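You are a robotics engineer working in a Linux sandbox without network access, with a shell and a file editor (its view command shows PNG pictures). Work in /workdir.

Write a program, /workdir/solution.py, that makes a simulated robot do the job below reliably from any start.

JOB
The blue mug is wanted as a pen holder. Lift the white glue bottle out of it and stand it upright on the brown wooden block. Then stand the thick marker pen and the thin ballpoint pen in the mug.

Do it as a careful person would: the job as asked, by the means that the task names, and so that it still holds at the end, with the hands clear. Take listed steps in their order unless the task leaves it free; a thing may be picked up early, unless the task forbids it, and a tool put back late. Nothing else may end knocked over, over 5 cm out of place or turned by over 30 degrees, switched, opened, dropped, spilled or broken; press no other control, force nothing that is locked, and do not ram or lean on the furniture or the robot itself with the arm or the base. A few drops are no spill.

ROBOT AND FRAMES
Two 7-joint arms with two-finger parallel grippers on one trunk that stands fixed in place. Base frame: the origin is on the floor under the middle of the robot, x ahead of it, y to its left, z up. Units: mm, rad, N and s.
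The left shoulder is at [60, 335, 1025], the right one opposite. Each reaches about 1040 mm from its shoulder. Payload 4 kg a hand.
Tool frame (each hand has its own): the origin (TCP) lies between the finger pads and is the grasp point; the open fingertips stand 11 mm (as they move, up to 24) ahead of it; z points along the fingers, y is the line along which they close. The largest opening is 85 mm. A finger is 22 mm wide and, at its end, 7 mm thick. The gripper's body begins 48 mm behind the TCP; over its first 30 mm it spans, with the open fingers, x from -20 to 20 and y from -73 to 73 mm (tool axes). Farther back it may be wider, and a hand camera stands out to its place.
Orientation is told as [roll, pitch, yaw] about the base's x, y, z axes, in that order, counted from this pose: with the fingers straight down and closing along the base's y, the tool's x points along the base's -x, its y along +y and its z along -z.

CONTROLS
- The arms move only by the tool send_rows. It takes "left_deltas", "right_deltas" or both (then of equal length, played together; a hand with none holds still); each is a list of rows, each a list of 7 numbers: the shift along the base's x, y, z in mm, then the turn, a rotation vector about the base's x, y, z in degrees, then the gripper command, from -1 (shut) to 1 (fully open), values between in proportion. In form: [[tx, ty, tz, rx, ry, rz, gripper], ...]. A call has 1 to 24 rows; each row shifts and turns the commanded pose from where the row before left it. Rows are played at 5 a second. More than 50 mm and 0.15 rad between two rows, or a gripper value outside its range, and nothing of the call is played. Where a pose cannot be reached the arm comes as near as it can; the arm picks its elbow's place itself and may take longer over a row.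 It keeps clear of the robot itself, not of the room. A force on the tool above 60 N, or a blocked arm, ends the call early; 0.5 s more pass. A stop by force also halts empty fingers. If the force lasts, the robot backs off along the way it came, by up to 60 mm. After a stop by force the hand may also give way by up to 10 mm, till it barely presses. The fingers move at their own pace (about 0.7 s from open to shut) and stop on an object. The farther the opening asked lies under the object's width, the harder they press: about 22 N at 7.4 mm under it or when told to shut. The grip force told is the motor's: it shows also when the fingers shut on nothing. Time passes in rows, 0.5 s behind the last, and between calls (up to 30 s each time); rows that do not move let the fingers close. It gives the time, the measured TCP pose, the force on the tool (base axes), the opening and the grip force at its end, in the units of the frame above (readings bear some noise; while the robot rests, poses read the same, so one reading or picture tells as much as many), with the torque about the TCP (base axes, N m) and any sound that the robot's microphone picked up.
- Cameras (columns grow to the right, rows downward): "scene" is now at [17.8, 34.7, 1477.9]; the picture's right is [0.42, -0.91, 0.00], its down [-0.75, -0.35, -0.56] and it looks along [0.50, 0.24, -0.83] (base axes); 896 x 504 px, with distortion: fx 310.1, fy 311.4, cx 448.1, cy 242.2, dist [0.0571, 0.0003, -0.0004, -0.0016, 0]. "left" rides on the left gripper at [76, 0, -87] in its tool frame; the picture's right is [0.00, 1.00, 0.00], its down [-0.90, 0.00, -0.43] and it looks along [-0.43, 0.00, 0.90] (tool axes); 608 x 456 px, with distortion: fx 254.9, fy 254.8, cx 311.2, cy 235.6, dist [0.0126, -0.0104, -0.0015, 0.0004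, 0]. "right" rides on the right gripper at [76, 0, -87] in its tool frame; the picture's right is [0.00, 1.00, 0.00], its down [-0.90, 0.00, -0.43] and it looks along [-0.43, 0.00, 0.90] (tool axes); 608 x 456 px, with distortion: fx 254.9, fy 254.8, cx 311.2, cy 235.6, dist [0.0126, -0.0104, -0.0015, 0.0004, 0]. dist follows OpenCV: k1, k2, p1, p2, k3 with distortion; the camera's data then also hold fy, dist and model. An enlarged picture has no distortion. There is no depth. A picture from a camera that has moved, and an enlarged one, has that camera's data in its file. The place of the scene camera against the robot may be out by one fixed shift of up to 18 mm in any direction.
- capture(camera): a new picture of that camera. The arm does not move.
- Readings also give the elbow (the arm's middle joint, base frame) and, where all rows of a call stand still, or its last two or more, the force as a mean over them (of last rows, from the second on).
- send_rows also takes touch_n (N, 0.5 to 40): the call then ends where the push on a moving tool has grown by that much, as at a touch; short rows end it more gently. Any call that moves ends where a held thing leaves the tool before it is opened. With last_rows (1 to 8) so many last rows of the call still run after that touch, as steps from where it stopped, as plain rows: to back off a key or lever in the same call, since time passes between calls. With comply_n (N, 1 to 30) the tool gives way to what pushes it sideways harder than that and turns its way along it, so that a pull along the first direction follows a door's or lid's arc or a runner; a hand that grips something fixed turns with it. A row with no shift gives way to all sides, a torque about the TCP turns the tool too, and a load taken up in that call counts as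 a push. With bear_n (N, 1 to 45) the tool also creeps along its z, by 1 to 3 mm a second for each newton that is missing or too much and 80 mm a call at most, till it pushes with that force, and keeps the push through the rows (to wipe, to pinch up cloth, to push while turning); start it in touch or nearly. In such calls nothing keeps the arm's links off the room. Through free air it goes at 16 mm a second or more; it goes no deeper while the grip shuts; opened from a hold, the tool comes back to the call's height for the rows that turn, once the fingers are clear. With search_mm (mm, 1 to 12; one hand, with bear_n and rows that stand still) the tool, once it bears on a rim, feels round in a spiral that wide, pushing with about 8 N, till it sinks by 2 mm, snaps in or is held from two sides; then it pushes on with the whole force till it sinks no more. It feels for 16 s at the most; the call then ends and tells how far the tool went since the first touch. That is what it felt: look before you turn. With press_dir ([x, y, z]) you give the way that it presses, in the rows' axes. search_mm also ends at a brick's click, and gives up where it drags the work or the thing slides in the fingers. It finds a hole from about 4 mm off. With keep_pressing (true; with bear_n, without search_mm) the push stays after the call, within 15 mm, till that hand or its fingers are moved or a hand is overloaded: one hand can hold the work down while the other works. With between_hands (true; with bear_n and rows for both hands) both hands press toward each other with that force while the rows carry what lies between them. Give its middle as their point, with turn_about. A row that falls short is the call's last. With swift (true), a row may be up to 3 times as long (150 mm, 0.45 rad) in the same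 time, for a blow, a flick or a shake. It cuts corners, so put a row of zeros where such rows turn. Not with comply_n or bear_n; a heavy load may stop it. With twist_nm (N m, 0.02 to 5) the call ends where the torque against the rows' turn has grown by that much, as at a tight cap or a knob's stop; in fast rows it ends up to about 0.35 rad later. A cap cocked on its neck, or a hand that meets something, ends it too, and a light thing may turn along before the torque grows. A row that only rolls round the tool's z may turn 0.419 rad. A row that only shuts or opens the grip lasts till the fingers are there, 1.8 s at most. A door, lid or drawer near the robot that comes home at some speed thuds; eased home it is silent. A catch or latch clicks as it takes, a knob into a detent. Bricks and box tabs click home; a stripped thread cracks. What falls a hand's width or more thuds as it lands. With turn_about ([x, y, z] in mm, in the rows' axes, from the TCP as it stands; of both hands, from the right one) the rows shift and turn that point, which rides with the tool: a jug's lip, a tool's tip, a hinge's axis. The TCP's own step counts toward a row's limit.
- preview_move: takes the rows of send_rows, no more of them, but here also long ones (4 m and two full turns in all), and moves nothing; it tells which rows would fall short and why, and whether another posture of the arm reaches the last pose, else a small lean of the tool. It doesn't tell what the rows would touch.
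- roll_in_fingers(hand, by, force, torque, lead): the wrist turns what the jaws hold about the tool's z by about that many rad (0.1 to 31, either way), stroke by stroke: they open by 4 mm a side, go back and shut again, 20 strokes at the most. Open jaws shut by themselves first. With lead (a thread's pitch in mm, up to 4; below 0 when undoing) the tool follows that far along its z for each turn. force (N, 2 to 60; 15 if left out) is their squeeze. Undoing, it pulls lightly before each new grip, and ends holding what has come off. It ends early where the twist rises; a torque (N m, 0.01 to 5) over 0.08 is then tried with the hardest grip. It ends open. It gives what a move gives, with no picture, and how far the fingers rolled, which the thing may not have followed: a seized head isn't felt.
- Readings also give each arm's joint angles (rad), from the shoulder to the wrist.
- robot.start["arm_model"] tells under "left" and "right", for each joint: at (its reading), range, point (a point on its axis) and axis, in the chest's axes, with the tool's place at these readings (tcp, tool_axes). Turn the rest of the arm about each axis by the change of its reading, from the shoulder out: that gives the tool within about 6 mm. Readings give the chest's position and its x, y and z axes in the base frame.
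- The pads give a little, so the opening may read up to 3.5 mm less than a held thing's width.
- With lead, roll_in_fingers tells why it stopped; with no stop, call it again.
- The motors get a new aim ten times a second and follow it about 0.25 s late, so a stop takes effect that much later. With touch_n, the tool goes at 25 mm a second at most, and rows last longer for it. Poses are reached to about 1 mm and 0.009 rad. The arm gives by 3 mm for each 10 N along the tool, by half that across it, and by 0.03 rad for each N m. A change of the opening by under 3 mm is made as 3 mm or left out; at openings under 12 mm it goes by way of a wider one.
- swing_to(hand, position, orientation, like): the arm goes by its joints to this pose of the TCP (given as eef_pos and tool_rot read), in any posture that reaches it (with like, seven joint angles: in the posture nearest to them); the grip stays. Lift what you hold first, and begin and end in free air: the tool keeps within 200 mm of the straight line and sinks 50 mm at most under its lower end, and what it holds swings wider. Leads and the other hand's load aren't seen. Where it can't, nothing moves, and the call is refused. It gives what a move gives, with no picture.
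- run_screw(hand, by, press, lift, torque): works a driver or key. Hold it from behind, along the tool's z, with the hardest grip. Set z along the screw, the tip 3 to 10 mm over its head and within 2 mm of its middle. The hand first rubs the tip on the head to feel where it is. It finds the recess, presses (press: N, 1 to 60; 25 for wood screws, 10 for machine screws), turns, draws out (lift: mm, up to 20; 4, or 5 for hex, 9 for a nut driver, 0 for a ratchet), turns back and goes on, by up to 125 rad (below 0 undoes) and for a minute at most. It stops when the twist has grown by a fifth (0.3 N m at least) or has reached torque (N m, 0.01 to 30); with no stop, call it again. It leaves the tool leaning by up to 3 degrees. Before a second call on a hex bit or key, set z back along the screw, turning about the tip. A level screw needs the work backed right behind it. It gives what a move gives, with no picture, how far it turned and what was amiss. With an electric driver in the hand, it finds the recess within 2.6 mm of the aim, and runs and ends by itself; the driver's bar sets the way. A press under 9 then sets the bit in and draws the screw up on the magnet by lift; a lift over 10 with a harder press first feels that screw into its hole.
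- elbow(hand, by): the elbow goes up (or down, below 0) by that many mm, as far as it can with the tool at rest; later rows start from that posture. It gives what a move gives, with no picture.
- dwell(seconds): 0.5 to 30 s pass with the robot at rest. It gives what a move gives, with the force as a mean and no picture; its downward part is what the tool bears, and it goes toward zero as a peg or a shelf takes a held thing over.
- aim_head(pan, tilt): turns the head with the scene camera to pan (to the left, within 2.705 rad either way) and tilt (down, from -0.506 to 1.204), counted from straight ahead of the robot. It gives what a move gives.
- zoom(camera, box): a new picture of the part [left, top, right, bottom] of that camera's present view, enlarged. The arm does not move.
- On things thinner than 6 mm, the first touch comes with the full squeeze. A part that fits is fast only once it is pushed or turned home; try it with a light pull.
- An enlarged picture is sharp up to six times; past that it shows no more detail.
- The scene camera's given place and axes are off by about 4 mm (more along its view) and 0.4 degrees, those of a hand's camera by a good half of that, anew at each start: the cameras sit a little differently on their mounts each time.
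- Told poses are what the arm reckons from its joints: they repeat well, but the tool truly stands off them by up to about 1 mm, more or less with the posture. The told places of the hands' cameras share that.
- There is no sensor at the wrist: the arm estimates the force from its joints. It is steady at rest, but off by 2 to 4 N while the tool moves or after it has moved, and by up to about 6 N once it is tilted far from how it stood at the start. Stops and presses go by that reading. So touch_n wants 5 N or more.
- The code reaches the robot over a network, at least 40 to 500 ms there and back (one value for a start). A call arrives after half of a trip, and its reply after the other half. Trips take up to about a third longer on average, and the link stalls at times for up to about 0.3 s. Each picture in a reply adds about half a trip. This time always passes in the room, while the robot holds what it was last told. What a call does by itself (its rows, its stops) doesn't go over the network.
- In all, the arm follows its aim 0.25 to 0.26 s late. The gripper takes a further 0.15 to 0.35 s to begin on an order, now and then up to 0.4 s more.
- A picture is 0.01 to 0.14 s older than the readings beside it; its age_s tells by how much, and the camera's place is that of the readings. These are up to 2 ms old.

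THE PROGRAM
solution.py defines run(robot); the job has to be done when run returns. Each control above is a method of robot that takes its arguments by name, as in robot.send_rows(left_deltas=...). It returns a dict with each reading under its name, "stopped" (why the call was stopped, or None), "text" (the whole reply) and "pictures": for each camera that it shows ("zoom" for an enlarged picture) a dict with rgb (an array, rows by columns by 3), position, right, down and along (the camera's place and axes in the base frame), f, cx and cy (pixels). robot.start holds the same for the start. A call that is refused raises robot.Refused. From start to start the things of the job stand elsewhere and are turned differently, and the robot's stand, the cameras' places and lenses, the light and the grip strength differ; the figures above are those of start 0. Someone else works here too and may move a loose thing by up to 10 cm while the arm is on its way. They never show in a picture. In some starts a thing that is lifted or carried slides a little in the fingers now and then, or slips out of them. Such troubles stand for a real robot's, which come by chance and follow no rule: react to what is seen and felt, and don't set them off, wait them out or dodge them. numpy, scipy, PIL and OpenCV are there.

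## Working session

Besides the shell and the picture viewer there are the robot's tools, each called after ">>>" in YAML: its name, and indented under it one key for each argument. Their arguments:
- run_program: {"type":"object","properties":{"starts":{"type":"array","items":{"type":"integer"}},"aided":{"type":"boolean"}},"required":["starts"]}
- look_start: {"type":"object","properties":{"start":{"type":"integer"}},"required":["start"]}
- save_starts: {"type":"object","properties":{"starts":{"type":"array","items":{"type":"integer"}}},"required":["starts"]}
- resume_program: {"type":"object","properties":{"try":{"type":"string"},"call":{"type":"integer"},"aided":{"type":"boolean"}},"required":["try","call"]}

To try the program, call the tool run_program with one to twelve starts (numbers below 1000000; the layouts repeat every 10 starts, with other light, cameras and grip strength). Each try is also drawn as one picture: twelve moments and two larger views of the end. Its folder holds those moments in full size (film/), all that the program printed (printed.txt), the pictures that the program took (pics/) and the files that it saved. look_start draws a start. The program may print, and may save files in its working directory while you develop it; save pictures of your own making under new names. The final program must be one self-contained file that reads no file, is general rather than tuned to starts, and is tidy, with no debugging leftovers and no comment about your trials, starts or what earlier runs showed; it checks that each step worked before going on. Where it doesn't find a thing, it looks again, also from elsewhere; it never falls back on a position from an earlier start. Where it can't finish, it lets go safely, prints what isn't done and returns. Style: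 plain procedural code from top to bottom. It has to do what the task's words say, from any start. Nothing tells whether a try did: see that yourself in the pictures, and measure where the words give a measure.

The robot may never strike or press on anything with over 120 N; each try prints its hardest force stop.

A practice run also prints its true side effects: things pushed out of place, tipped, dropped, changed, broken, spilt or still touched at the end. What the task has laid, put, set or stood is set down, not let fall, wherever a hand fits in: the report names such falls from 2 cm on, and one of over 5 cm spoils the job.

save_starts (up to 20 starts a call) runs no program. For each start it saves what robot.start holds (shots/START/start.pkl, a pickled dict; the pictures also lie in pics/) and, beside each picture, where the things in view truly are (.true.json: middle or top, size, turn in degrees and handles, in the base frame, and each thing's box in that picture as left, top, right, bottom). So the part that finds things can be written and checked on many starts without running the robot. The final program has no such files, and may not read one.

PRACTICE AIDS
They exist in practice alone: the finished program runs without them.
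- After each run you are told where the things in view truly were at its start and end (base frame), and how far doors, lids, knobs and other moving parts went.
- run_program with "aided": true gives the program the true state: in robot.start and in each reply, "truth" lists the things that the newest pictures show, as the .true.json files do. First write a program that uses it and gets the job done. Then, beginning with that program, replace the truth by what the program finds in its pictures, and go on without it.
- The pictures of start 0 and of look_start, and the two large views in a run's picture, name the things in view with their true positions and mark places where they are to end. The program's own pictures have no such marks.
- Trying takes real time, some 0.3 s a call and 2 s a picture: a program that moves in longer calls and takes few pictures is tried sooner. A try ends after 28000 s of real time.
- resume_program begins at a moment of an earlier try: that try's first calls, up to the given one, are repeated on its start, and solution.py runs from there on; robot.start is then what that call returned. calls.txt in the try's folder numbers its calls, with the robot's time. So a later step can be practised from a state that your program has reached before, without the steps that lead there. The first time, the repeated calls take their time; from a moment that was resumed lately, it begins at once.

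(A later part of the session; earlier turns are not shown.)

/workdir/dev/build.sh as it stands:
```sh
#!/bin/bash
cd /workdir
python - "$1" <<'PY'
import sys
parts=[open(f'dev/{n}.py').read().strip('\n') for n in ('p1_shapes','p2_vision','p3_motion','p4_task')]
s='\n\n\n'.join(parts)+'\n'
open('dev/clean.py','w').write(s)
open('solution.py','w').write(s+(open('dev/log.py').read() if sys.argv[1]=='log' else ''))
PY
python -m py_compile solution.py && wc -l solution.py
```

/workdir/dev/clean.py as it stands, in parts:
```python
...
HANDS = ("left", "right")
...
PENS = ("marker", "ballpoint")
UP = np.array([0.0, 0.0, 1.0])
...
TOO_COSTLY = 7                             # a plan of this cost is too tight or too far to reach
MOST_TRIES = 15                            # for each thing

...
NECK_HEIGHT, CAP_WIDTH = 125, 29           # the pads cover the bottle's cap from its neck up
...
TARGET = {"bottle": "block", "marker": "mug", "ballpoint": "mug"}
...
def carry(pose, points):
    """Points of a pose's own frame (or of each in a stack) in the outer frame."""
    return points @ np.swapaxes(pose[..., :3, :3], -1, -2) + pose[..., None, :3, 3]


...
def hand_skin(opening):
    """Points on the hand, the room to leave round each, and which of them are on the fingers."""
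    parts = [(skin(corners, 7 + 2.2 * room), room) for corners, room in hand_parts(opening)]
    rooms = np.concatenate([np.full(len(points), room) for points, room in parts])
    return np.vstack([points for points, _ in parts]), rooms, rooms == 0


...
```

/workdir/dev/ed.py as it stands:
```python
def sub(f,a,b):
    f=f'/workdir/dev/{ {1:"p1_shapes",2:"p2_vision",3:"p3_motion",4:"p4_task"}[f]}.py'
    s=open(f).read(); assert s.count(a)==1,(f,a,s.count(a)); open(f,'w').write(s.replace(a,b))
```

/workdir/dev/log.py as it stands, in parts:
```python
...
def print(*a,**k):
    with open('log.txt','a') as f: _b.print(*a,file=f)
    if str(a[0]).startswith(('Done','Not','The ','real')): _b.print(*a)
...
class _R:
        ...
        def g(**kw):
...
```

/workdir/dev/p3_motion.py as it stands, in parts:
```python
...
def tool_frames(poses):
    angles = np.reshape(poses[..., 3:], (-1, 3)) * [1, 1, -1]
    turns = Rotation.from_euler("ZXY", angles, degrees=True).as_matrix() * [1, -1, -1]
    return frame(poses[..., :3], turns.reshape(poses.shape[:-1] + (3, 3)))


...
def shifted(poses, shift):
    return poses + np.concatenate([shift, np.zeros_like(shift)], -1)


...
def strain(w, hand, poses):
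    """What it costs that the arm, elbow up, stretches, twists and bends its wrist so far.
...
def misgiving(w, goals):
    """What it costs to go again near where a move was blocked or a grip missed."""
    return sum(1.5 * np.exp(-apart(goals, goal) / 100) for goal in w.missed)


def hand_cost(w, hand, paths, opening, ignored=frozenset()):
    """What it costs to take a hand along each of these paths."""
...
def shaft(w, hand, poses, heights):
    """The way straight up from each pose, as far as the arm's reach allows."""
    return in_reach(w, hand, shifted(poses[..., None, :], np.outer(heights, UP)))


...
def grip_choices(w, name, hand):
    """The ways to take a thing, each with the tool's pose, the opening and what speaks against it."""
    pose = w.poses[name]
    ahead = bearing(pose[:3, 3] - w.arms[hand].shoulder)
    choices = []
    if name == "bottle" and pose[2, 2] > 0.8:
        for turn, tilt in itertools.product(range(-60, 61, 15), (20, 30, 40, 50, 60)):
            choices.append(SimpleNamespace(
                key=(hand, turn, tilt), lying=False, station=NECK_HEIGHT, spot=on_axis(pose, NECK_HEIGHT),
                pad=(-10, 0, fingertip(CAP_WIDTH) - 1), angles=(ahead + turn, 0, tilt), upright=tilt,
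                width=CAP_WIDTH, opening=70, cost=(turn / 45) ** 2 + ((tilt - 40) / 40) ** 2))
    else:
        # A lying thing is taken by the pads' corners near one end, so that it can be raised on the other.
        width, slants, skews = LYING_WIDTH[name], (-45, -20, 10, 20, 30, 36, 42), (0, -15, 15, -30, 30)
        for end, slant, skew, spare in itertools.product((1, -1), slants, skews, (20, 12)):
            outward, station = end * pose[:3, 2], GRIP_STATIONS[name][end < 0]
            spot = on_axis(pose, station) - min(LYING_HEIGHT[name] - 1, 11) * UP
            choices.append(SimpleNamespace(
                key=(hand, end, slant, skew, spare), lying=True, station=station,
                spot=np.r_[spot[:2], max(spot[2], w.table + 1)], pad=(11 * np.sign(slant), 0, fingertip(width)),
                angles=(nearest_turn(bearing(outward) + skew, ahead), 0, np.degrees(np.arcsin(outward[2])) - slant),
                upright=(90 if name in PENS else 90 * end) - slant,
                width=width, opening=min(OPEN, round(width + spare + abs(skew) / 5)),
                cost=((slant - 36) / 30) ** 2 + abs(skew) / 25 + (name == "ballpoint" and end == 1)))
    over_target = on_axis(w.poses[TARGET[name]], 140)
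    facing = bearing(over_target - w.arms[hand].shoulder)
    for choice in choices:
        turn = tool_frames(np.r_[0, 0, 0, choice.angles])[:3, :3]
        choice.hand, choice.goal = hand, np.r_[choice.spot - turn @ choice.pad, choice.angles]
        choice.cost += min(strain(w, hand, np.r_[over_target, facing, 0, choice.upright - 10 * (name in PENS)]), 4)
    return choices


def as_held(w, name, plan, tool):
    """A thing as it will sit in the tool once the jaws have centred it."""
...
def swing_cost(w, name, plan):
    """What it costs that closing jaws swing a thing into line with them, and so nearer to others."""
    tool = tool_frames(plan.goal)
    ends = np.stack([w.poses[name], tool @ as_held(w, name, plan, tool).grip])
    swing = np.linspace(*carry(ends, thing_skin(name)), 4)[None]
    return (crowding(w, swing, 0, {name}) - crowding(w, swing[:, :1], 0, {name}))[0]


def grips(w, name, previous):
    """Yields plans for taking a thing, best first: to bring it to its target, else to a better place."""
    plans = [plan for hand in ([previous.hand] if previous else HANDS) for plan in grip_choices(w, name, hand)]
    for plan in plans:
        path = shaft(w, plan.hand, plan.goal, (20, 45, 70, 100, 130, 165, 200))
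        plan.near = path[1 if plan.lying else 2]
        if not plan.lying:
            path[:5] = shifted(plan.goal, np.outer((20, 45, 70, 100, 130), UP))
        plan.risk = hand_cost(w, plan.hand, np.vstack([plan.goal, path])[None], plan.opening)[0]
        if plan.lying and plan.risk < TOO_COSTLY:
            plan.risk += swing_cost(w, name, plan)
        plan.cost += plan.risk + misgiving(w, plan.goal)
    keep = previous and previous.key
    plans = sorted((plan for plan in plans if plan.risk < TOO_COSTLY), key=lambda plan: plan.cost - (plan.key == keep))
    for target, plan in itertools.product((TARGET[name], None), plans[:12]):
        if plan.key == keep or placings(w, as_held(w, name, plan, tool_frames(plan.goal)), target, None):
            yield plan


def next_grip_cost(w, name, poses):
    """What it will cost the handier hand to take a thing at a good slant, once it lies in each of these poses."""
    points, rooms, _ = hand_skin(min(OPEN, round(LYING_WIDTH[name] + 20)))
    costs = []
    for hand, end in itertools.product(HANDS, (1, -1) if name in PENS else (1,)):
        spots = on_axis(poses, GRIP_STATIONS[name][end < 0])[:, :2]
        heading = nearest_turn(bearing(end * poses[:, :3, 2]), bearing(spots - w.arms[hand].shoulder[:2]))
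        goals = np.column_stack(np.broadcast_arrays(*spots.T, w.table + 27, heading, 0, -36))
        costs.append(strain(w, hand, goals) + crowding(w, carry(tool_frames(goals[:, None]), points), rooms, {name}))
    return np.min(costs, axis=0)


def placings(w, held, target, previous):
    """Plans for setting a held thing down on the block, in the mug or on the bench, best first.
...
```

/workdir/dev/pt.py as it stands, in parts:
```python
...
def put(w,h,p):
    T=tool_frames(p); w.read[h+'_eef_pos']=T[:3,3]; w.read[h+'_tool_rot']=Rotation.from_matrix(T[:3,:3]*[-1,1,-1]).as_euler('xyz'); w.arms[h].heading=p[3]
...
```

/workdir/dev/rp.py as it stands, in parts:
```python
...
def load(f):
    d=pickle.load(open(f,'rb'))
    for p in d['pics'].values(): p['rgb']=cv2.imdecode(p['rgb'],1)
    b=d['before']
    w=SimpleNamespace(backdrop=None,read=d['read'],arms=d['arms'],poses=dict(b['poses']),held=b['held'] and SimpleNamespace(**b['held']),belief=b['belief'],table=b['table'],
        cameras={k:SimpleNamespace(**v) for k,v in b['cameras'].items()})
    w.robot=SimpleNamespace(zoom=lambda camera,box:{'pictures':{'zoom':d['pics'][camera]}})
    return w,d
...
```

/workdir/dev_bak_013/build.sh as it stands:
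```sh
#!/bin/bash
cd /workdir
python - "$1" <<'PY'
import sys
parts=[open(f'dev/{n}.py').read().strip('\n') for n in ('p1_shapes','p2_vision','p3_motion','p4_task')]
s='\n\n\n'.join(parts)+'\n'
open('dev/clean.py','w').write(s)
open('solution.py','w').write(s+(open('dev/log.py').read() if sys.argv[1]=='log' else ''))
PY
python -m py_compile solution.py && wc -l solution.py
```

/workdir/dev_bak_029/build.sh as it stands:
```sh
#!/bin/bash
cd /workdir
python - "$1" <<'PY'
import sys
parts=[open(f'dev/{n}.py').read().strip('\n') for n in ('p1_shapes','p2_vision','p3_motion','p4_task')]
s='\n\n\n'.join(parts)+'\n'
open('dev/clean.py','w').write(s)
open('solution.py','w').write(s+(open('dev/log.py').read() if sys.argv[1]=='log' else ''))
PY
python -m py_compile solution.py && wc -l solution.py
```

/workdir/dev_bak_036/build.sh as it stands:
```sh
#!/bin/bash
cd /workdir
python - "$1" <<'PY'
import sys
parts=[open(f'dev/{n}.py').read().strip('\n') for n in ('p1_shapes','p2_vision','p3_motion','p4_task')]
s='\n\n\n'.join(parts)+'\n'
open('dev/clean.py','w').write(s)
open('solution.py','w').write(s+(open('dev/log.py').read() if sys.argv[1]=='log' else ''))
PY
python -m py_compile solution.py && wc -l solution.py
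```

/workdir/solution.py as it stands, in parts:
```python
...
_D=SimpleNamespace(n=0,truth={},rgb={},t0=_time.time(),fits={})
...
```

```bash
cd /workdir; python - <<'E'
import sys; sys.path.insert(0,'dev')
from ed import sub
s=open('dev/p3_motion.py').read()
a=s.index('def grips(w, name, previous):'); b=s.index('def next_grip_cost')
sub(3,s[a:b],'''def grips(w, name, previous):
    """Yields plans for taking a thing, best first: to bring it to its target, or first to a handier place."""
    keep, options = previous and previous.key, []
    for plan in [plan for hand in ([previous.hand] if previous else HANDS) for plan in grip_choices(w, name, hand)]:
        path = shaft(w, plan.hand, plan.goal, (20, 45, 70, 100, 130, 165, 200))
        plan.near = path[1 if plan.lying else 2]
        if not plan.lying:
            path[:5] = shifted(plan.goal, np.outer((20, 45, 70, 100, 130), UP))
        risk = hand_cost(w, plan.hand, np.vstack([plan.goal, path])[None], plan.opening)[0]
        if plan.lying and risk < TOO_COSTLY:
            risk += swing_cost(w, name, plan)
        if risk < TOO_COSTLY:
            plan.cost += risk + misgiving(w, plan.goal) - (plan.key == keep)
            options += [(plan.cost + plan.awkward, TARGET[name], plan), (plan.cost + DETOUR, None, plan)]
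    for _, target, plan in sorted(options, key=lambda option: option[0])[:30]:
        if plan.key == keep or placings(w, as_held(w, name, plan, tool_frames(plan.goal)), target, None):
            yield plan


''')
sub(3,'''    """The ways to take a thing, each with the tool's pose, the opening and what speaks against it."""''',
'''    """The ways to take a thing: the tool's pose and opening, its cost, and how awkward it is at the target."""''')
sub(3,'''width=CAP_WIDTH, opening=70, cost=(turn / 45) ** 2 + ((tilt - 40) / 40) ** 2))''','''width=CAP_WIDTH, opening=70, cost=(turn / 45) ** 2 + ((tilt - 40) / 40) ** 2, awkward=0))''')
sub(3,'''                cost=((slant - 36) / 30) ** 2 + abs(skew) / 25 + (name == "ballpoint" and end == 1)))''',
'''                cost=abs(skew) / 25, awkward=((slant - 36) / 30) ** 2 + (name == "ballpoint" and end == 1)))''')
sub(3,'''        choice.cost += min(strain(w, hand, np.r_[over_target, facing, 0, choice.upright - 10 * (name in PENS)]), 4)''',
'''        choice.awkward += min(strain(w, hand, np.r_[over_target, facing, 0, choice.upright - 10 * (name in PENS)]), 4)''')
sub(1,'''MOST_TRIES = 15 ''','''DETOUR = 3                                 # the cost of setting a thing down on the bench to take it anew
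MOST_TRIES = 15 ''')
E
bash dev/build.sh log; cat dev/pt.py | head -30; cat dev/pt8.py
```

```text
1372 solution.py
import pickle,glob,time,sys,json
exec(open('dev/clean.py').read())
np.set_printoptions(precision=0,suppress=True,linewidth=200)
NM={'mug':'mug','bottle':'glue bottle','block':'burnishing block','marker':'marker pen','ballpoint':'ballpoint pen'}
def world(s):
    T={}
    for f in glob.glob(f'shots/{s}/pics/*.true.json')+glob.glob(f'shots/1{s}/pics/*.true.json'):
        T.update({t['name']:t for t in json.load(open(f))['things']})
    w=set_up(SimpleNamespace(start=pickle.load(open(f'shots/{s}/start.pkl','rb'))))
    w.table=765.; w.front=T['mug']['centre'][0]-230; w.clutter=np.full(zone_grid(5).shape[:2],200.)
    for h in HANDS: put(w,h,mirrored(h,POST))
    for n in PARTS:
        t=T[NM[n]]; c=np.array(t['centre'][:2])+([0,18] if n=='mug' else 0)
        w.poses[n]=resting_pose(w,n,n in PENS,[*c,np.radians(t['yaw'])*60])
        if n in PENS: w.poses[n][:2,3]+=c-on_axis(w.poses[n],LENGTH[n]/2)[:2]
    return w
def put(w,h,p):
    T=tool_frames(p); w.read[h+'_eef_pos']=T[:3,3]; w.read[h+'_tool_rot']=Rotation.from_matrix(T[:3,:3]*[-1,1,-1]).as_euler('xyz'); w.arms[h].heading=p[3]
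def rooms(w,h,pose,op,ign):
    p,r,_=hand_skin(op); p=carry(tool_frames(pose),p)
    return {n[:3]:round(float((gap_to(n,w.poses[n],p)-r).min())) for n in w.poses if n!=ign and (gap_to(n,w.poses[n],p)-r).min()<20}
if __name__=='__main__':
  for s in range(10):
    w=world(s); print('layout',s)
    for n in TARGET:
        t0=time.time(); g=next(grips(w,n,None),None); t1=time.time()
        if g is None: print('  NO GRIP',n); continue
        h=g.hand; w.arms[h].opening=g.opening; r1=route(w,h,g.near); t2=time.time()
        a=f'  {n[:4]} {g.key} c{g.cost:.1f} {g.goal} {rooms(w,h,g.goal,g.opening,None)} far{r1[-1][:3]}'
        put(w,h,g.goal); w.held=as_held(w,n,g,tool_frames(g.goal)); w.arms[h].opening=0
# random displacements of things, with relocation chains and the bench's clutter
import sys
exec(open('dev/pt.py').read().split("if __name__")[0])
rng=np.random.default_rng(int(sys.argv[1])); N=int(sys.argv[2]); spin=float(sys.argv[3]); names=sys.argv[4].split(',')
def free(w,n):
    pts=carry(w.poses[n],np.vstack([skin(c,8) for _,c in PARTS[n]]))
    if pts[:,0].min()<w.front+5: return False
    return all(gap_to(k,w.poses[k],pts).min()>5 and (k!='mug' or np.linalg.norm(pts[:,:2]-w.poses[k][:2,3],axis=1).min()>43) for k in w.poses if k!=n and not(n=='mug' and k=='bottle'))
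bad=0; rel=0
for i in range(N):
    s=i%10; w=world(s); n=rng.choice(names); old=dict(w.poses)
    G=zone_grid(5); mx,my=old['mug'][:2,3]
    cov=(((G[...,1]<my-275)|(G[...,1]>my+330)|(G[...,0]>mx+230))&(G[...,0]>w.front+10)).astype(np.uint8)
    w.clutter=5*(cv2.distanceTransform(1-cov,cv2.DIST_L2,3)-cv2.distanceTransform(cov,cv2.DIST_L2,3))
    for _ in range(100):
        a=rng.uniform(0,6.283); d=rng.uniform(50,100)
        c=on_axis(old[n],LENGTH.get(n,0)/2)
        M=frame([d*np.cos(a),d*np.sin(a),0])@turned_about(c,np.radians(rng.uniform(-spin,spin))*UP)
        w.poses[n]=M@old[n]
        if n=='mug': w.poses['bottle']=M@old['bottle']
        if free(w,n): break
    out=f'{i} L{s} moved {n} to {on_axis(w.poses[n],LENGTH.get(n,0)/2)[:2]} mug {w.poses["mug"][:2,3]} block {w.poses["block"][:2,3]}'; fail=False; show=False
    for k in TARGET:
        for t in range(4):
            g=next(grips(w,k,None),None)
            if g is None: out+=f' | NO GRIP {k} @{on_axis(w.poses[k],LENGTH[k]/2)[:2]} y{bearing(w.poses[k][:3,2]):.0f}'; fail=True; break
            h=g.hand; put(w,h,g.goal); w.held=as_held(w,k,g,tool_frames(g.goal)); w.arms[h].opening=0
            ps=placings(w,w.held,TARGET[k],None); done=bool(ps)
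            p=(ps or placings(w,w.held,None,None))[0]; P=tool_frames(p.goal)@w.held.grip
            out+=f' | {k[:3]} {g.cost:.1f}/{g.risk:.1f} {"" if done else "RELOC"}{p.cost:.1f}'
            if not done:
                show=True; rel+=1
                w.poses[k]=resting_pose(w,k,w.held.lying,[*carry(P,middle(k)[None])[0][:2],np.radians(bearing(P[:3,2 if w.held.lying else 0]))*60])
            elif k=='bottle': w.poses[k]=frame(8*UP)@P
            else:
                d=unit((on_axis(P,LENGTH[k]-w.held.foot)-on_axis(P,w.held.foot))[:2]); w.poses[k]=leaning_pose(w,k,w.held.foot>0,np.r_[-5*d,30*d])
            w.held=None; put(w,h,mirrored(h,POST))
            if done: break
        else: fail=True; out+=' LOOP'
        if fail: break
    bad+=fail
    if fail or show: print(out,flush=True)
print('bad',bad,'relocated',rel,'of',N)
```

```bash
cd /workdir; python - <<'E'
import json,glob
for f in glob.glob('shots/3/pics/*.true.json')[:3]:
    for t in json.load(open(f))['things']:
        if 'brush' in t['name']: print(t)
s=open('dev/pt8.py').read()
s=s.replace("{g.cost:.1f}/{g.risk:.1f} ","{g.key[1:4]} {g.cost:.1f}+{g.awkward:.1f}{\" BRUSH\" if hit else \"\"} ")
s=s.replace("            h=g.hand; put(","            hp=carry(tool_frames(g.goal),hand_skin(g.opening)[0]); hit=np.all(np.abs(hp-(mx-63,my-330,802))<(70,33,38),axis=1).any(); show|=hit\n            h=g.hand; put(")
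open('dev/pt8.py','w').write(s)
E
export OMP_NUM_THREADS=1; (timeout 550 python dev/pt8.py 1 50 10 ballpoint > /tmp/a.txt &  timeout 550 python dev/pt8.py 2 50 10 ballpoint,marker > /tmp/b.txt; wait); cat /tmp/a.txt /tmp/b.txt | sed -e 's/ mug \[[^]]*\] block \[[^]]*\] | bot[^|]*//' | cut -c1-200
```

```text
{'name': 'scrubbing brush', 'centre': [657.0, -260.0, 802.0], 'size': [163.0, 63.0, 84.0], 'yaw': 0.0, 'tilt': 0, 'foot_top_z': [760.0, 844.0], 'handles': [[647.0, -260.0, 835.0]], 'box': [515, 260, 550, 321]}
{'name': 'scrubbing brush', 'centre': [657.0, -260.0, 802.0], 'size': [163.0, 63.0, 84.0], 'yaw': 0.0, 'tilt': 0, 'foot_top_z': [760.0, 844.0], 'handles': [[647.0, -260.0, 835.0]], 'box': [269, 250, 299, 324]}
{'name': 'scrubbing brush', 'centre': [657.0, -260.0, 802.0], 'size': [163.0, 63.0, 84.0], 'yaw': 0.0, 'tilt': 0, 'foot_top_z': [760.0, 844.0], 'handles': [[647.0, -260.0, 835.0]], 'box': [111, 265, 161, 328]}
0 L0 moved ballpoint to [732. -61.]| mar (-1, 42, 15) 2.6+0.1 1.4 | bal (1, -45, 15) 1.9+12.3 RELOC1.3 | bal (-1, 36, 0) 1.1+0.5 5.1
2 L2 moved ballpoint to [806. -75.]| mar (1, 36, 0) 1.3+0.2 1.8 | bal (-1, -45, -15) 2.7+11.3 RELOC1.4 | bal (1, 36, 0) 1.2+1.2 5.1
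5 L5 moved ballpoint to [ 804. -111.]| mar (1, 36, 0) 1.9+0.1 1.5 | bal (-1, -45, -30) 4.5+11.3 RELOC1.5 | bal (1, 36, 0) 1.2+1.1 4.8
9 L9 moved ballpoint to [744. -71.]| mar (-1, 36, 0) 1.4+0.1 1.4 | bal (1, -45, 15) 2.1+12.3 RELOC1.3 | bal (-1, 36, 0) 1.1+0.3 4.8
10 L0 moved ballpoint to [746.  -9.]| mar (-1, 42, 15) 2.6+0.1 1.4 | bal (1, -45, 15) 2.1+12.3 RELOC1.3 | bal (-1, 36, 0) 1.1+0.5 5.1
12 L2 moved ballpoint to [774. -17.]| mar (1, 36, 0) 1.3+0.2 1.8 | bal (1, -45, 30) 3.4+12.3 RELOC1.3 | bal (-1, 36, 0) 1.1+0.1 5.1
14 L4 moved ballpoint to [639. -90.]| mar (-1, 36, 0) 1.4+0.4 1.7 | bal (1, -45, 0) 1.1+12.3 RELOC1.3 | bal (-1, 42, 0) 1.5+0.1 4.3
24 L4 moved ballpoint to [655. -81.]| mar (-1, 36, 0) 1.4+0.4 1.7 | bal (-1, -45, -15) 1.8+11.3 RELOC1.3 | bal (1, 42, 0) 1.5+1.1 4.5
26 L6 moved ballpoint to [ 733. -138.]| mar (-1, 36, 0) 1.1+0.1 1.5 | bal (-1, -45, 0) 1.5+11.3 RELOC1.3 | bal (1, 36, 0) 1.1+1.1 5.3
30 L0 moved ballpoint to [732. -42.]| mar (-1, 42, 15) 2.6+0.1 1.4 | bal (-1, -45, 0) 1.5+11.3 RELOC1.3 | bal (1, 36, 0) 1.1+1.5 5.4
31 L1 moved ballpoint to [776. -12.]| mar (1, 36, 0) 1.5+0.1 1.5 | bal (-1, -45, -15) 2.5+11.3 RELOC1.5 | bal (1, 36, 0) 1.3+1.2 4.3
35 L5 moved ballpoint to [ 807. -106.]| mar (1, 36, 0) 1.9+0.1 1.5 | bal (-1, -45, -30) 4.4+11.3 RELOC1.5 | bal (1, 36, 0) 1.2+1.1 4.8
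41 L1 moved ballpoint to [788. -55.]| mar (1, 36, 0) 1.5+0.1 1.5 | bal (-1, -45, -30) 4.1+11.3 RELOC1.5 | bal (1, 36, 0) 1.3+1.2 4.3
43 L3 moved ballpoint to [647. -26.]| mar (1, 42, 15) 2.8+0.1 1.4 | bal (-1, -45, -15) 2.2+11.3 RELOC1.3 | bal (-1, 42, 0) 1.5+0.1 4.4
bad 0 relocated 14 of 50
1 L1 moved ballpoint to [785. -74.]| mar (1, 36, 0) 1.5+0.1 1.5 | bal (-1, -45, -30) 5.1+11.3 RELOC1.5 | bal (1, 36, 0) 1.3+1.2 4.3
4 L4 moved ballpoint to [ 662. -109.]| mar (-1, 36, 0) 1.3+0.4 1.7 | bal (-1, -45, 0) 1.4+11.3 RELOC1.3 | bal (1, 42, 0) 1.5+1.1 4.5
7 L7 moved ballpoint to [ 761. -129.]| mar (1, 36, 0) 1.8+0.1 1.3 | bal (-1, -45, -15) 5.4+11.3 RELOC1.3 | bal (1, 36, 0) 1.1+1.1 5.1
22 L2 moved ballpoint to [ 803. -111.]| mar (1, 36, 0) 1.3+0.2 1.8 | bal (-1, -45, -15) 2.9+11.3 RELOC1.4 | bal (1, 36, 0) 1.2+1.2 5.1
24 L4 moved ballpoint to [ 661. -178.]| mar (-1, 36, 0) 1.3+0.4 1.7 | bal (1, -45, 15) 2.5+12.3 RELOC1.3 | bal (-1, 42, 0) 1.5+0.1 4.3
26 L6 moved ballpoint to [ 747. -100.]| mar (-1, 36, 0) 1.1+0.1 1.5 | bal (1, -20, 30) 3.3+8.5 RELOC1.4 | bal (-1, 36, 0) 1.1+0.1 5.1
33 L3 moved ballpoint to [653. -31.]| mar (1, 42, 15) 2.8+0.1 1.4 | bal (-1, -45, -15) 3.1+11.3 RELOC1.3 | bal (-1, 42, 0) 1.5+0.1 4.4
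47 L7 moved marker to [669. -46.]| mar (-1, -45, 0) 1.7+11.3 RELOC1.3 | mar (1, 36, 0) 1.2+0.1 1.3 | bal (-1, 36, 0) 1.5+0.1 4.8
bad 0 relocated 8 of 50
```

```bash
cd /workdir; cat > dev/force.py <<'E'

# ======== DEV: force a detour for each pen
_D.moved=set()
_gc=grip_choices
def grip_choices(w,name,hand):
    cs=_gc(w,name,hand)
    return [c for c in cs if c.key[2]<0 and c.key[3]!=0] if name in PENS and name not in _D.moved else cs
_lg=let_go
def let_go(w,opening,clear):
    _D.moved.add(w.held.name); _lg(w,opening,clear)
E
bash dev/build.sh log; cat dev/force.py >> solution.py; python -m py_compile solution.py
```

```text
1372 solution.py
```

>>> run_program:
  starts: [165,140,141,142,148,149]
  aided: true

```text
start 165: the program ran to its end; ended at 453 s after 251 calls; force stops 0; side effects: none; picture: runs/040_start165/film.png
truly, at the start (base frame, mm): glue bottle middle [820.0, 70.0, 859.0], turned -90.0 degrees; burnishing block middle [887.0, -125.0, 776.0], turned 177.0 degrees; marker pen middle [634.0, -50.0, 774.0], turned 72.0 degrees; mug middle [820.0, 52.0, 812.0], turned -90.0 degrees; ballpoint pen middle [720.0, -90.0, 769.0], turned -90.0 degrees
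truly, at the end (base frame, mm): glue bottle middle [888.0, -123.0, 874.0], turned -131.0 degrees; burnishing block middle [887.0, -125.0, 776.0], turned 177.0 degrees; marker pen middle [824.0, 52.0, 837.0], turned -99.0 degrees; mug middle [820.0, 52.0, 812.0], turned -90.0 degrees; ballpoint pen middle [828.0, 80.0, 827.0], turned 21.0 degrees; scrubbing brush middle [757.0, -260.0, 802.0], turned 0.0 degrees
truly, parts that move: desk lamp switch slides from 0 (shut) to 2 (open) mm: -0 at the start, -0 to -0 on the way, -0 at the end
The bottle has slid down and hangs by its nozzle.
The bottle is not held well enough to be carried.
The bottle has slid down and hangs by its nozzle.
The bottle is not held well enough to be carried.
Done: the glue bottle stands on the block, and both pens stand in the mug.
real 483 cpu 101

start 140: the program ran to its end; ended at 408 s after 223 calls; force stops 0; side effects: none; picture: runs/040_start140/film.png
truly, at the start (base frame, mm): glue bottle middle [770.0, 120.0, 859.0], turned -90.0 degrees; burnishing block middle [834.0, -59.0, 776.0], turned -85.0 degrees; marker pen middle [594.0, -38.0, 774.0], turned -115.0 degrees; mug middle [770.0, 102.0, 812.0], turned -90.0 degrees; ballpoint pen middle [670.0, -40.0, 769.0], turned -90.0 degrees
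truly, at the end (base frame, mm): glue bottle middle [833.0, -59.0, 874.0], turned -98.0 degrees; burnishing block middle [834.0, -59.0, 776.0], turned -85.0 degrees; marker pen middle [790.0, 114.0, 839.0], turned 12.0 degrees; mug middle [770.0, 102.0, 812.0], turned -90.0 degrees; ballpoint pen middle [760.0, 143.0, 830.0], turned -53.0 degrees; scrubbing brush middle [707.0, -210.0, 802.0], turned 0.0 degrees
truly, parts that move: desk lamp switch slides from 0 (shut) to 2 (open) mm: -0 at the start, -0 to -0 on the way, -0 at the end
Done: the glue bottle stands on the block, and both pens stand in the mug.
real 468 cpu 110

start 141: the program ran to its end; ended at 554 s after 268 calls; force stops 0; side effects: none; picture: runs/040_start141/film.png
truly, at the start (base frame, mm): glue bottle middle [820.0, 120.0, 859.0], turned -90.0 degrees; burnishing block middle [866.0, -79.0, 776.0], turned -21.0 degrees; marker pen middle [677.0, 226.0, 774.0], turned -153.0 degrees; mug middle [820.0, 102.0, 812.0], turned -90.0 degrees; ballpoint pen middle [720.0, -40.0, 769.0], turned -90.0 degrees
truly, at the end (base frame, mm): glue bottle middle [865.0, -76.0, 874.0], turned -118.0 degrees; burnishing block middle [866.0, -79.0, 776.0], turned -21.0 degrees; marker pen middle [839.0, 121.0, 839.0], turned 3.0 degrees; mug middle [820.0, 102.0, 812.0], turned -90.0 degrees; ballpoint pen middle [816.0, 99.0, 831.0], turned -99.0 degrees; scrubbing brush middle [757.0, -210.0, 802.0], turned 0.0 degrees
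truly, parts that move: desk lamp switch slides from 0 (shut) to 2 (open) mm: -0 at the start, -0 to -0 on the way, -0 at the end
The bottle has slid down and hangs by its nozzle.
The bottle is not held well enough to be carried.
Done: the glue bottle stands on the block, and both pens stand in the mug.
real 542 cpu 123

start 142: the program ran to its end; ended at 552 s after 264 calls; force stops 0; side effects: none; picture: runs/040_start142/film.png
truly, at the start (base frame, mm): glue bottle middle [820.0, 70.0, 859.0], turned -90.0 degrees; burnishing block middle [917.0, 100.0, 776.0], turned -85.0 degrees; marker pen middle [641.0, -152.0, 774.0], turned 123.0 degrees; mug middle [820.0, 52.0, 812.0], turned -90.0 degrees; ballpoint pen middle [720.0, -90.0, 769.0], turned -90.0 degrees
truly, at the end (base frame, mm): glue bottle middle [918.0, 99.0, 874.0], turned -97.0 degrees; burnishing block middle [917.0, 100.0, 776.0], turned -85.0 degrees; marker pen middle [834.0, 81.0, 839.0], turned 50.0 degrees; mug middle [820.0, 52.0, 812.0], turned -90.0 degrees; ballpoint pen middle [837.0, 67.0, 827.0], turned 43.0 degrees; scrubbing brush middle [757.0, -260.0, 802.0], turned 0.0 degrees
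truly, parts that move: desk lamp switch slides from 0 (shut) to 2 (open) mm: -0 at the start, -0 to -0 on the way, -0 at the end
The marker has left the fingers.
The marker has left the fingers.
Done: the glue bottle stands on the block, and both pens stand in the mug.
real 538 cpu 121

start 148: the program ran to its end; ended at 350 s after 198 calls; force stops 0; side effects: none; picture: runs/040_start148/film.png
truly, at the start (base frame, mm): glue bottle middle [820.0, 120.0, 859.0], turned -90.0 degrees; burnishing block middle [918.0, -76.0, 776.0], turned 91.0 degrees; marker pen middle [652.0, 195.0, 774.0], turned 74.0 degrees; mug middle [820.0, 102.0, 812.0], turned -90.0 degrees; ballpoint pen middle [720.0, -40.0, 769.0], turned -90.0 degrees
truly, at the end (base frame, mm): glue bottle middle [919.0, -76.0, 874.0], turned -91.0 degrees; burnishing block middle [918.0, -76.0, 776.0], turned 91.0 degrees; marker pen middle [839.0, 121.0, 839.0], turned 2.0 degrees; mug middle [820.0, 102.0, 812.0], turned -90.0 degrees; ballpoint pen middle [836.0, 104.0, 829.0], turned -168.0 degrees; scrubbing brush middle [757.0, -210.0, 802.0], turned 0.0 degrees
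truly, parts that move: desk lamp switch slides from 0 (shut) to 2 (open) mm: -0 at the start, -0 to -0 on the way, -0 at the end
Done: the glue bottle stands on the block, and both pens stand in the mug.
real 403 cpu 91

start 149: the program ran to its end; ended at 379 s after 208 calls; force stops 0; side effects: none; picture: runs/040_start149/film.png
truly, at the start (base frame, mm): glue bottle middle [770.0, 70.0, 859.0], turned -90.0 degrees; burnishing block middle [852.0, -129.0, 776.0], turned 46.0 degrees; marker pen middle [681.0, 182.0, 774.0], turned 1.0 degrees; mug middle [770.0, 52.0, 812.0], turned -90.0 degrees; ballpoint pen middle [670.0, -90.0, 769.0], turned -90.0 degrees
truly, at the end (base frame, mm): glue bottle middle [856.0, -128.0, 874.0], turned -111.0 degrees; burnishing block middle [852.0, -129.0, 776.0], turned 46.0 degrees; marker pen middle [782.0, 87.0, 839.0], turned -130.0 degrees; mug middle [770.0, 52.0, 812.0], turned -90.0 degrees; ballpoint pen middle [784.0, 55.0, 831.0], turned -39.0 degrees; scrubbing brush middle [707.0, -260.0, 802.0], turned 0.0 degrees
truly, parts that move: desk lamp switch slides from 0 (shut) to 2 (open) mm: -0 at the start, -0 to -0 on the way, -0 at the end
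Done: the glue bottle stands on the block, and both pens stand in the mug.
real 436 cpu 110
```

```bash
cd /workdir && ls dev runs | tail -60 && cat dev/build.sh && cat dev/ev.sh
```

```text
029_start126
029_start127
029_start128
029_start129
029_start130
029_start131
036_start131
036_start132
036_start133
036_start134
036_start135
036_start136
036_start137
036_start311
036_start345
036_start353
036_start381
036_start386
037_start131
037_start140
037_start141
037_start142
037_start143
037_start144
037_start145
037_start146
037_start147
037_start148
037_start151
037_start381
038_start149
038_start150
038_start152
038_start153
038_start154
038_start155
038_start156
038_start157
038_start158
038_start159
038_start161
038_start162
039_start154
039_start160
039_start163
039_start164
039_start165
039_start166
039_start167
039_start168
039_start169
039_start171
039_start172
039_start175
040_start140
040_start141
040_start142
040_start148
040_start149
040_start165
#!/bin/bash
cd /workdir
python - "$1" <<'PY'
import sys
parts=[open(f'dev/{n}.py').read().strip('\n') for n in ('p1_shapes','p2_vision','p3_motion','p4_task')]
s='\n\n\n'.join(parts)+'\n'
open('dev/clean.py','w').write(s)
open('solution.py','w').write(s+(open('dev/log.py').read() if sys.argv[1]=='log' else ''))
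PY
python -m py_compile solution.py && wc -l solution.py
#!/bin/bash
# events of runs: plans, stops, moved things
for r in "$@"; do echo "== $r"; python - runs/$r/log.txt <<'PY'
import sys,re
last=None
for l in open(sys.argv[1]):
    l=l.rstrip().replace(', ',',')
    if l.startswith('LOOK'):
        n=l.split()[0]; out=[]
        for p in l.split(' | ')[1:]:
            m=re.search(r' d\[(.*?)\]',p); err=max(abs(int(x)) for x in m.group(1).split(',')) if m else 0
            if err>7 or 'NONE' in p or ('@' in p and 'held' not in p and n!='LOOK1'): out.append(p)
        if out: print(n,' | '.join(out)[:200])
    elif l.startswith('  plan'):
        k=re.sub(r' cpu.*','',l); key=k[k.index(']')+1:]
        if key!=last: print(k)
        last=key
    elif l.startswith('   t'):
        if 'STOP' in l and not ' touch ' in l and 'changed' not in l or ('STOP' in l and '-v' in sys.argv): print(re.sub(r' F\[.*?\]','',l)[:160])
        elif 'STOP' in l: print(re.sub(r' F\[.*?\]','',l).split(' STOP')[0],'touch')
    elif l.startswith('   elbow'):
        q=eval(l[l.index('['):l.index(']')+1])
        if q[5]<0.5 or q[1]>0.5: print(l)
    elif l.startswith('   grip') or l.startswith('BENCH') or l.startswith('CLOSE_IN'): pass
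    else: print(l[:150])
PY
done
```

```bash
cd /workdir && bash dev/build.sh log && wc -l solution.py dev/clean.py && cat dev/p4_task.py
```

```text
1372 solution.py
  1372 solution.py
  1292 dev/clean.py
  2664 total
# ---------------------------------------------------------------- looking

def look(w, margin=110):
    """Finds the things anew, within some margin of where they were; gives the names of those that showed."""
    if holding(w):
        w.poses[w.held.name] = tool_frame(w, w.held.hand) @ w.held.grip
    zone = box(ZONE_X, ZONE_Y, (w.table, w.table + 150))
    around = np.vstack([on_axis(pose, LENGTH.get(name, 0) / 2) + turned((-40, margin), (100, 60), sides=8)
                        for name, pose in w.poses.items()])
    w.views = [take_view(w, name, zone if name == "scene" else around) for name in CAMERAS]
    loose = [name for name in PARTS if not (w.held and name == w.held.name)]
    new = [name for name in loose if name not in w.poses and find(w, name, w.views)]
    align_cameras(w, w.views, [name for name in loose if name in w.poses and is_level(w.poses[name])])
    for name in set(new) & set(PENS):
        del w.poses[name]  # a thin thing is told from its likenesses better in aligned views
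    if w.held:
        w.poses[w.held.name] = tool_frame(w, w.held.hand) @ w.held.grip
        if not in_mug(w, w.held.name, w.poses[w.held.name]):
            find_held(w, w.views)
    return {name for name in loose if find(w, name, w.views)}


def from_elsewhere(w):
    """Yields with both hands at their posts, then with each of them at each of its lookouts."""
    yield
    for lookout in LOOKOUTS:
        for hand in HANDS:
            follow(w, hand, [in_reach(w, hand, mirrored(hand, lookout))], 30)
            try:
                yield
            finally:
                follow(w, hand, [mirrored(hand, POST)], 30)


def survey(w):
    """Looks the bench over, from more places if need be; gives the names of the things that showed."""
    for hand in HANDS:
        park(w, hand)
    seen = look(w, 110 if len(w.poses) == len(PARTS) else 250)
    map_clutter(w, w.views)
    if len(seen) == len(PARTS) and not w.backdrop:
        keep_backdrop(w, w.views[0])
    if len(seen) < len(PARTS):
        for _ in from_elsewhere(w):
            seen |= look(w, 350)
            if len(seen) == len(PARTS):
                break
    return seen


def is_done(w, name):
    """Whether a thing stands where the job wants it."""
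    pose = w.poses[name]
    if name in PENS:
        return in_mug(w, name, pose)
    foot = within(w.poses["block"], pose[:3, 3])
    return pose[2, 2] > 0.99 and abs(foot[0]) < 30 and abs(foot[1]) < 17


# ---------------------------------------------------------------- taking and setting down

def close_in(w, needed, planner):
    """Brings a hand by stages to where its last step begins, looking and planning anew after each."""
    plan, was_holding = None, holding(w)
    for _ in range(8):
        previous, plan = plan, None
        for option in planner(previous):
            hand, here = option.hand, tool_pose(w, option.hand)
            w.arms[hand].opening = option.opening
            if apart(here, option.near) < 20:
                return option
            way_down = shaft(w, hand, option.near, np.arange(0, 300, 10))
            above = apart(way_down, here).min() < 30
            way = way_down[apart(way_down, here).argmin()::-1] if above else route(w, hand, option.near)
            if can_follow(w, hand, [*way, option.near, option.goal]):
                plan = option
                break
        if plan is None:
            return None
        if not above:
            follow(w, hand, way, 15 if w.held else 30)
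        elif not follow(w, hand, way, 10, touch_n=12):
            w.missed.append(plan.goal)
        if holding(w) != was_holding or not (needed <= look(w) or needed <= look(w, 350)):
            return None
    return None


def lower(w, plan, beyond=0):
    """Goes the last step of a plan, feeling for a touch; gives how far above the goal it ended."""
    way = unit((plan.goal - plan.near)[:3])
    if follow(w, plan.hand, [plan.near], 8) and follow(w, plan.hand, [shifted(plan.goal, -12 * way)], 4, touch_n=8):
        follow(w, plan.hand, [shifted(plan.goal, beyond * way)], 1, touch_n=6)
    return (tool_pose(w, plan.hand) - plan.goal)[2]


def take(w, name):
    """Grips a thing and lifts it a little; tells whether the hand holds it well."""
    plan = close_in(w, {name}, lambda previous: grips(w, name, previous))
    if plan is None:
        return False
    hand = plan.hand
    if name in PENS:
        # The fingertips feel for the bench, then rise by what they will advance in shutting.
        advance = (fingertip(plan.width) - fingertip(plan.opening)) * np.cos(np.radians(plan.goal[5]))
        height = lower(w, plan, beyond=advance + 14) + advance + 1.4
        felt, arrived = w.read["stopped"], height < 7
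        if arrived:
            follow(w, hand, [shifted(plan.goal, (height if felt else 0) * UP)], 2)
    else:
        felt, arrived = False, lower(w, plan) < 3
    if not arrived or abs(set_opening(w, hand, 0) - plan.width) > 4.5:
        w.missed.append(plan.goal)
        set_opening(w, hand, plan.opening)
        follow(w, hand, [plan.near], 8)
        return False
    if felt and is_level(w.poses[name]):
        note_bench_height(w, w.table + height)
        w.poses[name] = frame(height * UP) @ w.poses[name]
    w.held = as_held(w, name, plan, tool_frame(w, hand))
    gripped_at = on_axis(w.held.grip, plan.station)
    lifted = follow(w, hand, lifting_way(w, 60 if in_mug(w, name, w.poses[name]) else HEADROOM), 8)
    if holding(w) and lifted:
        look(w)
    if holding(w) and (not lifted or np.linalg.norm(on_axis(w.held.grip, plan.station) - gripped_at) > 12):
        print(f"The {name} is not held well enough to be carried.")
        put_back(w)
    return holding(w)


def let_go(w, opening, clear):
    """Opens the fingers and draws them clear."""
    hand, name = w.held.hand, w.held.name
    pose = tool_frame(w, hand) @ w.held.grip
    if name == "bottle" and pose[2, 2] > 0.95:
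        pose = resting_pose(w, name, False, np.r_[pose[:2, 3], 60 * np.radians(bearing(pose[:3, 0]))])
    w.poses[name], w.held = pose, None
    set_opening(w, hand, opening)
    follow(w, hand, [clear], 6)


def put_back(w):
    """Lowers the held thing on to what is right under it, and lets go."""
    hand, here = w.held.hand, tool_pose(w, w.held.hand)
    follow(w, hand, [shifted(here, (w.table - here[2]) * UP)], 2, touch_n=6)
    if holding(w):
        let_go(w, min(OPEN, round(w.held.width + 25)), here)


def set_down(w, target):
    """Sets the held thing down on or in its target (None: on the bench) and lets go once it is there."""
    for _ in range(4):
        plan = holding(w) and close_in(w, {target} - {None}, lambda previous: placings(w, w.held, target, previous))
        if not plan:
            return
        aimed_at = target and w.poses[target][:3, 3]
        gap = lower(w, plan, beyond=0 if target == "mug" else 20) + plan.gap
        borne = gap < 16 and (target == "mug" or w.read["stopped"])
        if not holding(w):
            return
        if borne and target:
            borne = (target in look(w) and np.linalg.norm(w.poses[target][:3, 3] - aimed_at) < 10
                     and is_done(w, w.held.name))
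        if borne:
            let_go(w, plan.release, plan.clear + tool_pose(w, plan.hand) - plan.goal)
            return
        w.missed.append(plan.goal)
        follow(w, plan.hand, [plan.near], 8)
        look(w)


# ---------------------------------------------------------------- the job

def set_up(robot):
    """All that the program knows at the start."""
    start = robot.start
    w = SimpleNamespace(robot=robot, read=start, arms={}, cameras={}, poses={}, backdrop=None, held=None, missed=[])
    chest = frame(start["chest position"], np.transpose(start["chest axes"]))
    for hand in HANDS:
        model = start["arm_model"][hand]
        shoulder, elbow, wrist, tcp = carry(chest, np.array(model["point"][1::2] + [model["tcp"]]))
        upper, fore, length = np.linalg.norm([elbow - shoulder, wrist - elbow, tcp - wrist], axis=1)
        heading = bearing(wrist - shoulder) + np.degrees(model["axis"][6][2] * model["at"][6])
        w.arms[hand] = SimpleNamespace(shoulder=shoulder, upper=upper, fore=fore, hand=length,
                                       heading=heading, opening=OPEN)
    for name, picture in start["pictures"].items():
        w.cameras[name] = SimpleNamespace(
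            size=np.array(picture["rgb"].shape[1::-1]), f=picture["f"], centre=np.array([picture["cx"], picture["cy"]]),
            error=np.eye(4), wood=np.float32([0.03, -0.12, 5]))
    return w


def run(robot):
    w = set_up(robot)
    robot.aim_head(pan=0.0, tilt=0.78)
    for hand in HANDS:
        follow(w, hand, [mirrored(hand, POST)], 30)
    if not any(find_bench(w, [take_view(w, name) for name in CAMERAS]) for _ in from_elsewhere(w)):
        print("Not done: the mug is not to be seen, so nothing was moved.")
        return

    tries = dict.fromkeys(TARGET, 0)
    while True:
        seen = survey(w)
        left = [name for name, target in TARGET.items() if not ({name, target} <= seen and is_done(w, name))]
        if not left:
            print("Done: the glue bottle stands on the block, and both pens stand in the mug.")
            return
        name = left[0]
        if tries[name] == MOST_TRIES or not {name, TARGET[name]} <= seen:
            print("Not done, or not to be seen:", ", ".join(f"the {name} to the {TARGET[name]}" for name in left))
            return
        tries[name] += 1
        if take(w, name):
            set_down(w, TARGET[name])
        if holding(w):
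            set_down(w, None)
        if holding(w):
            put_back(w)
```

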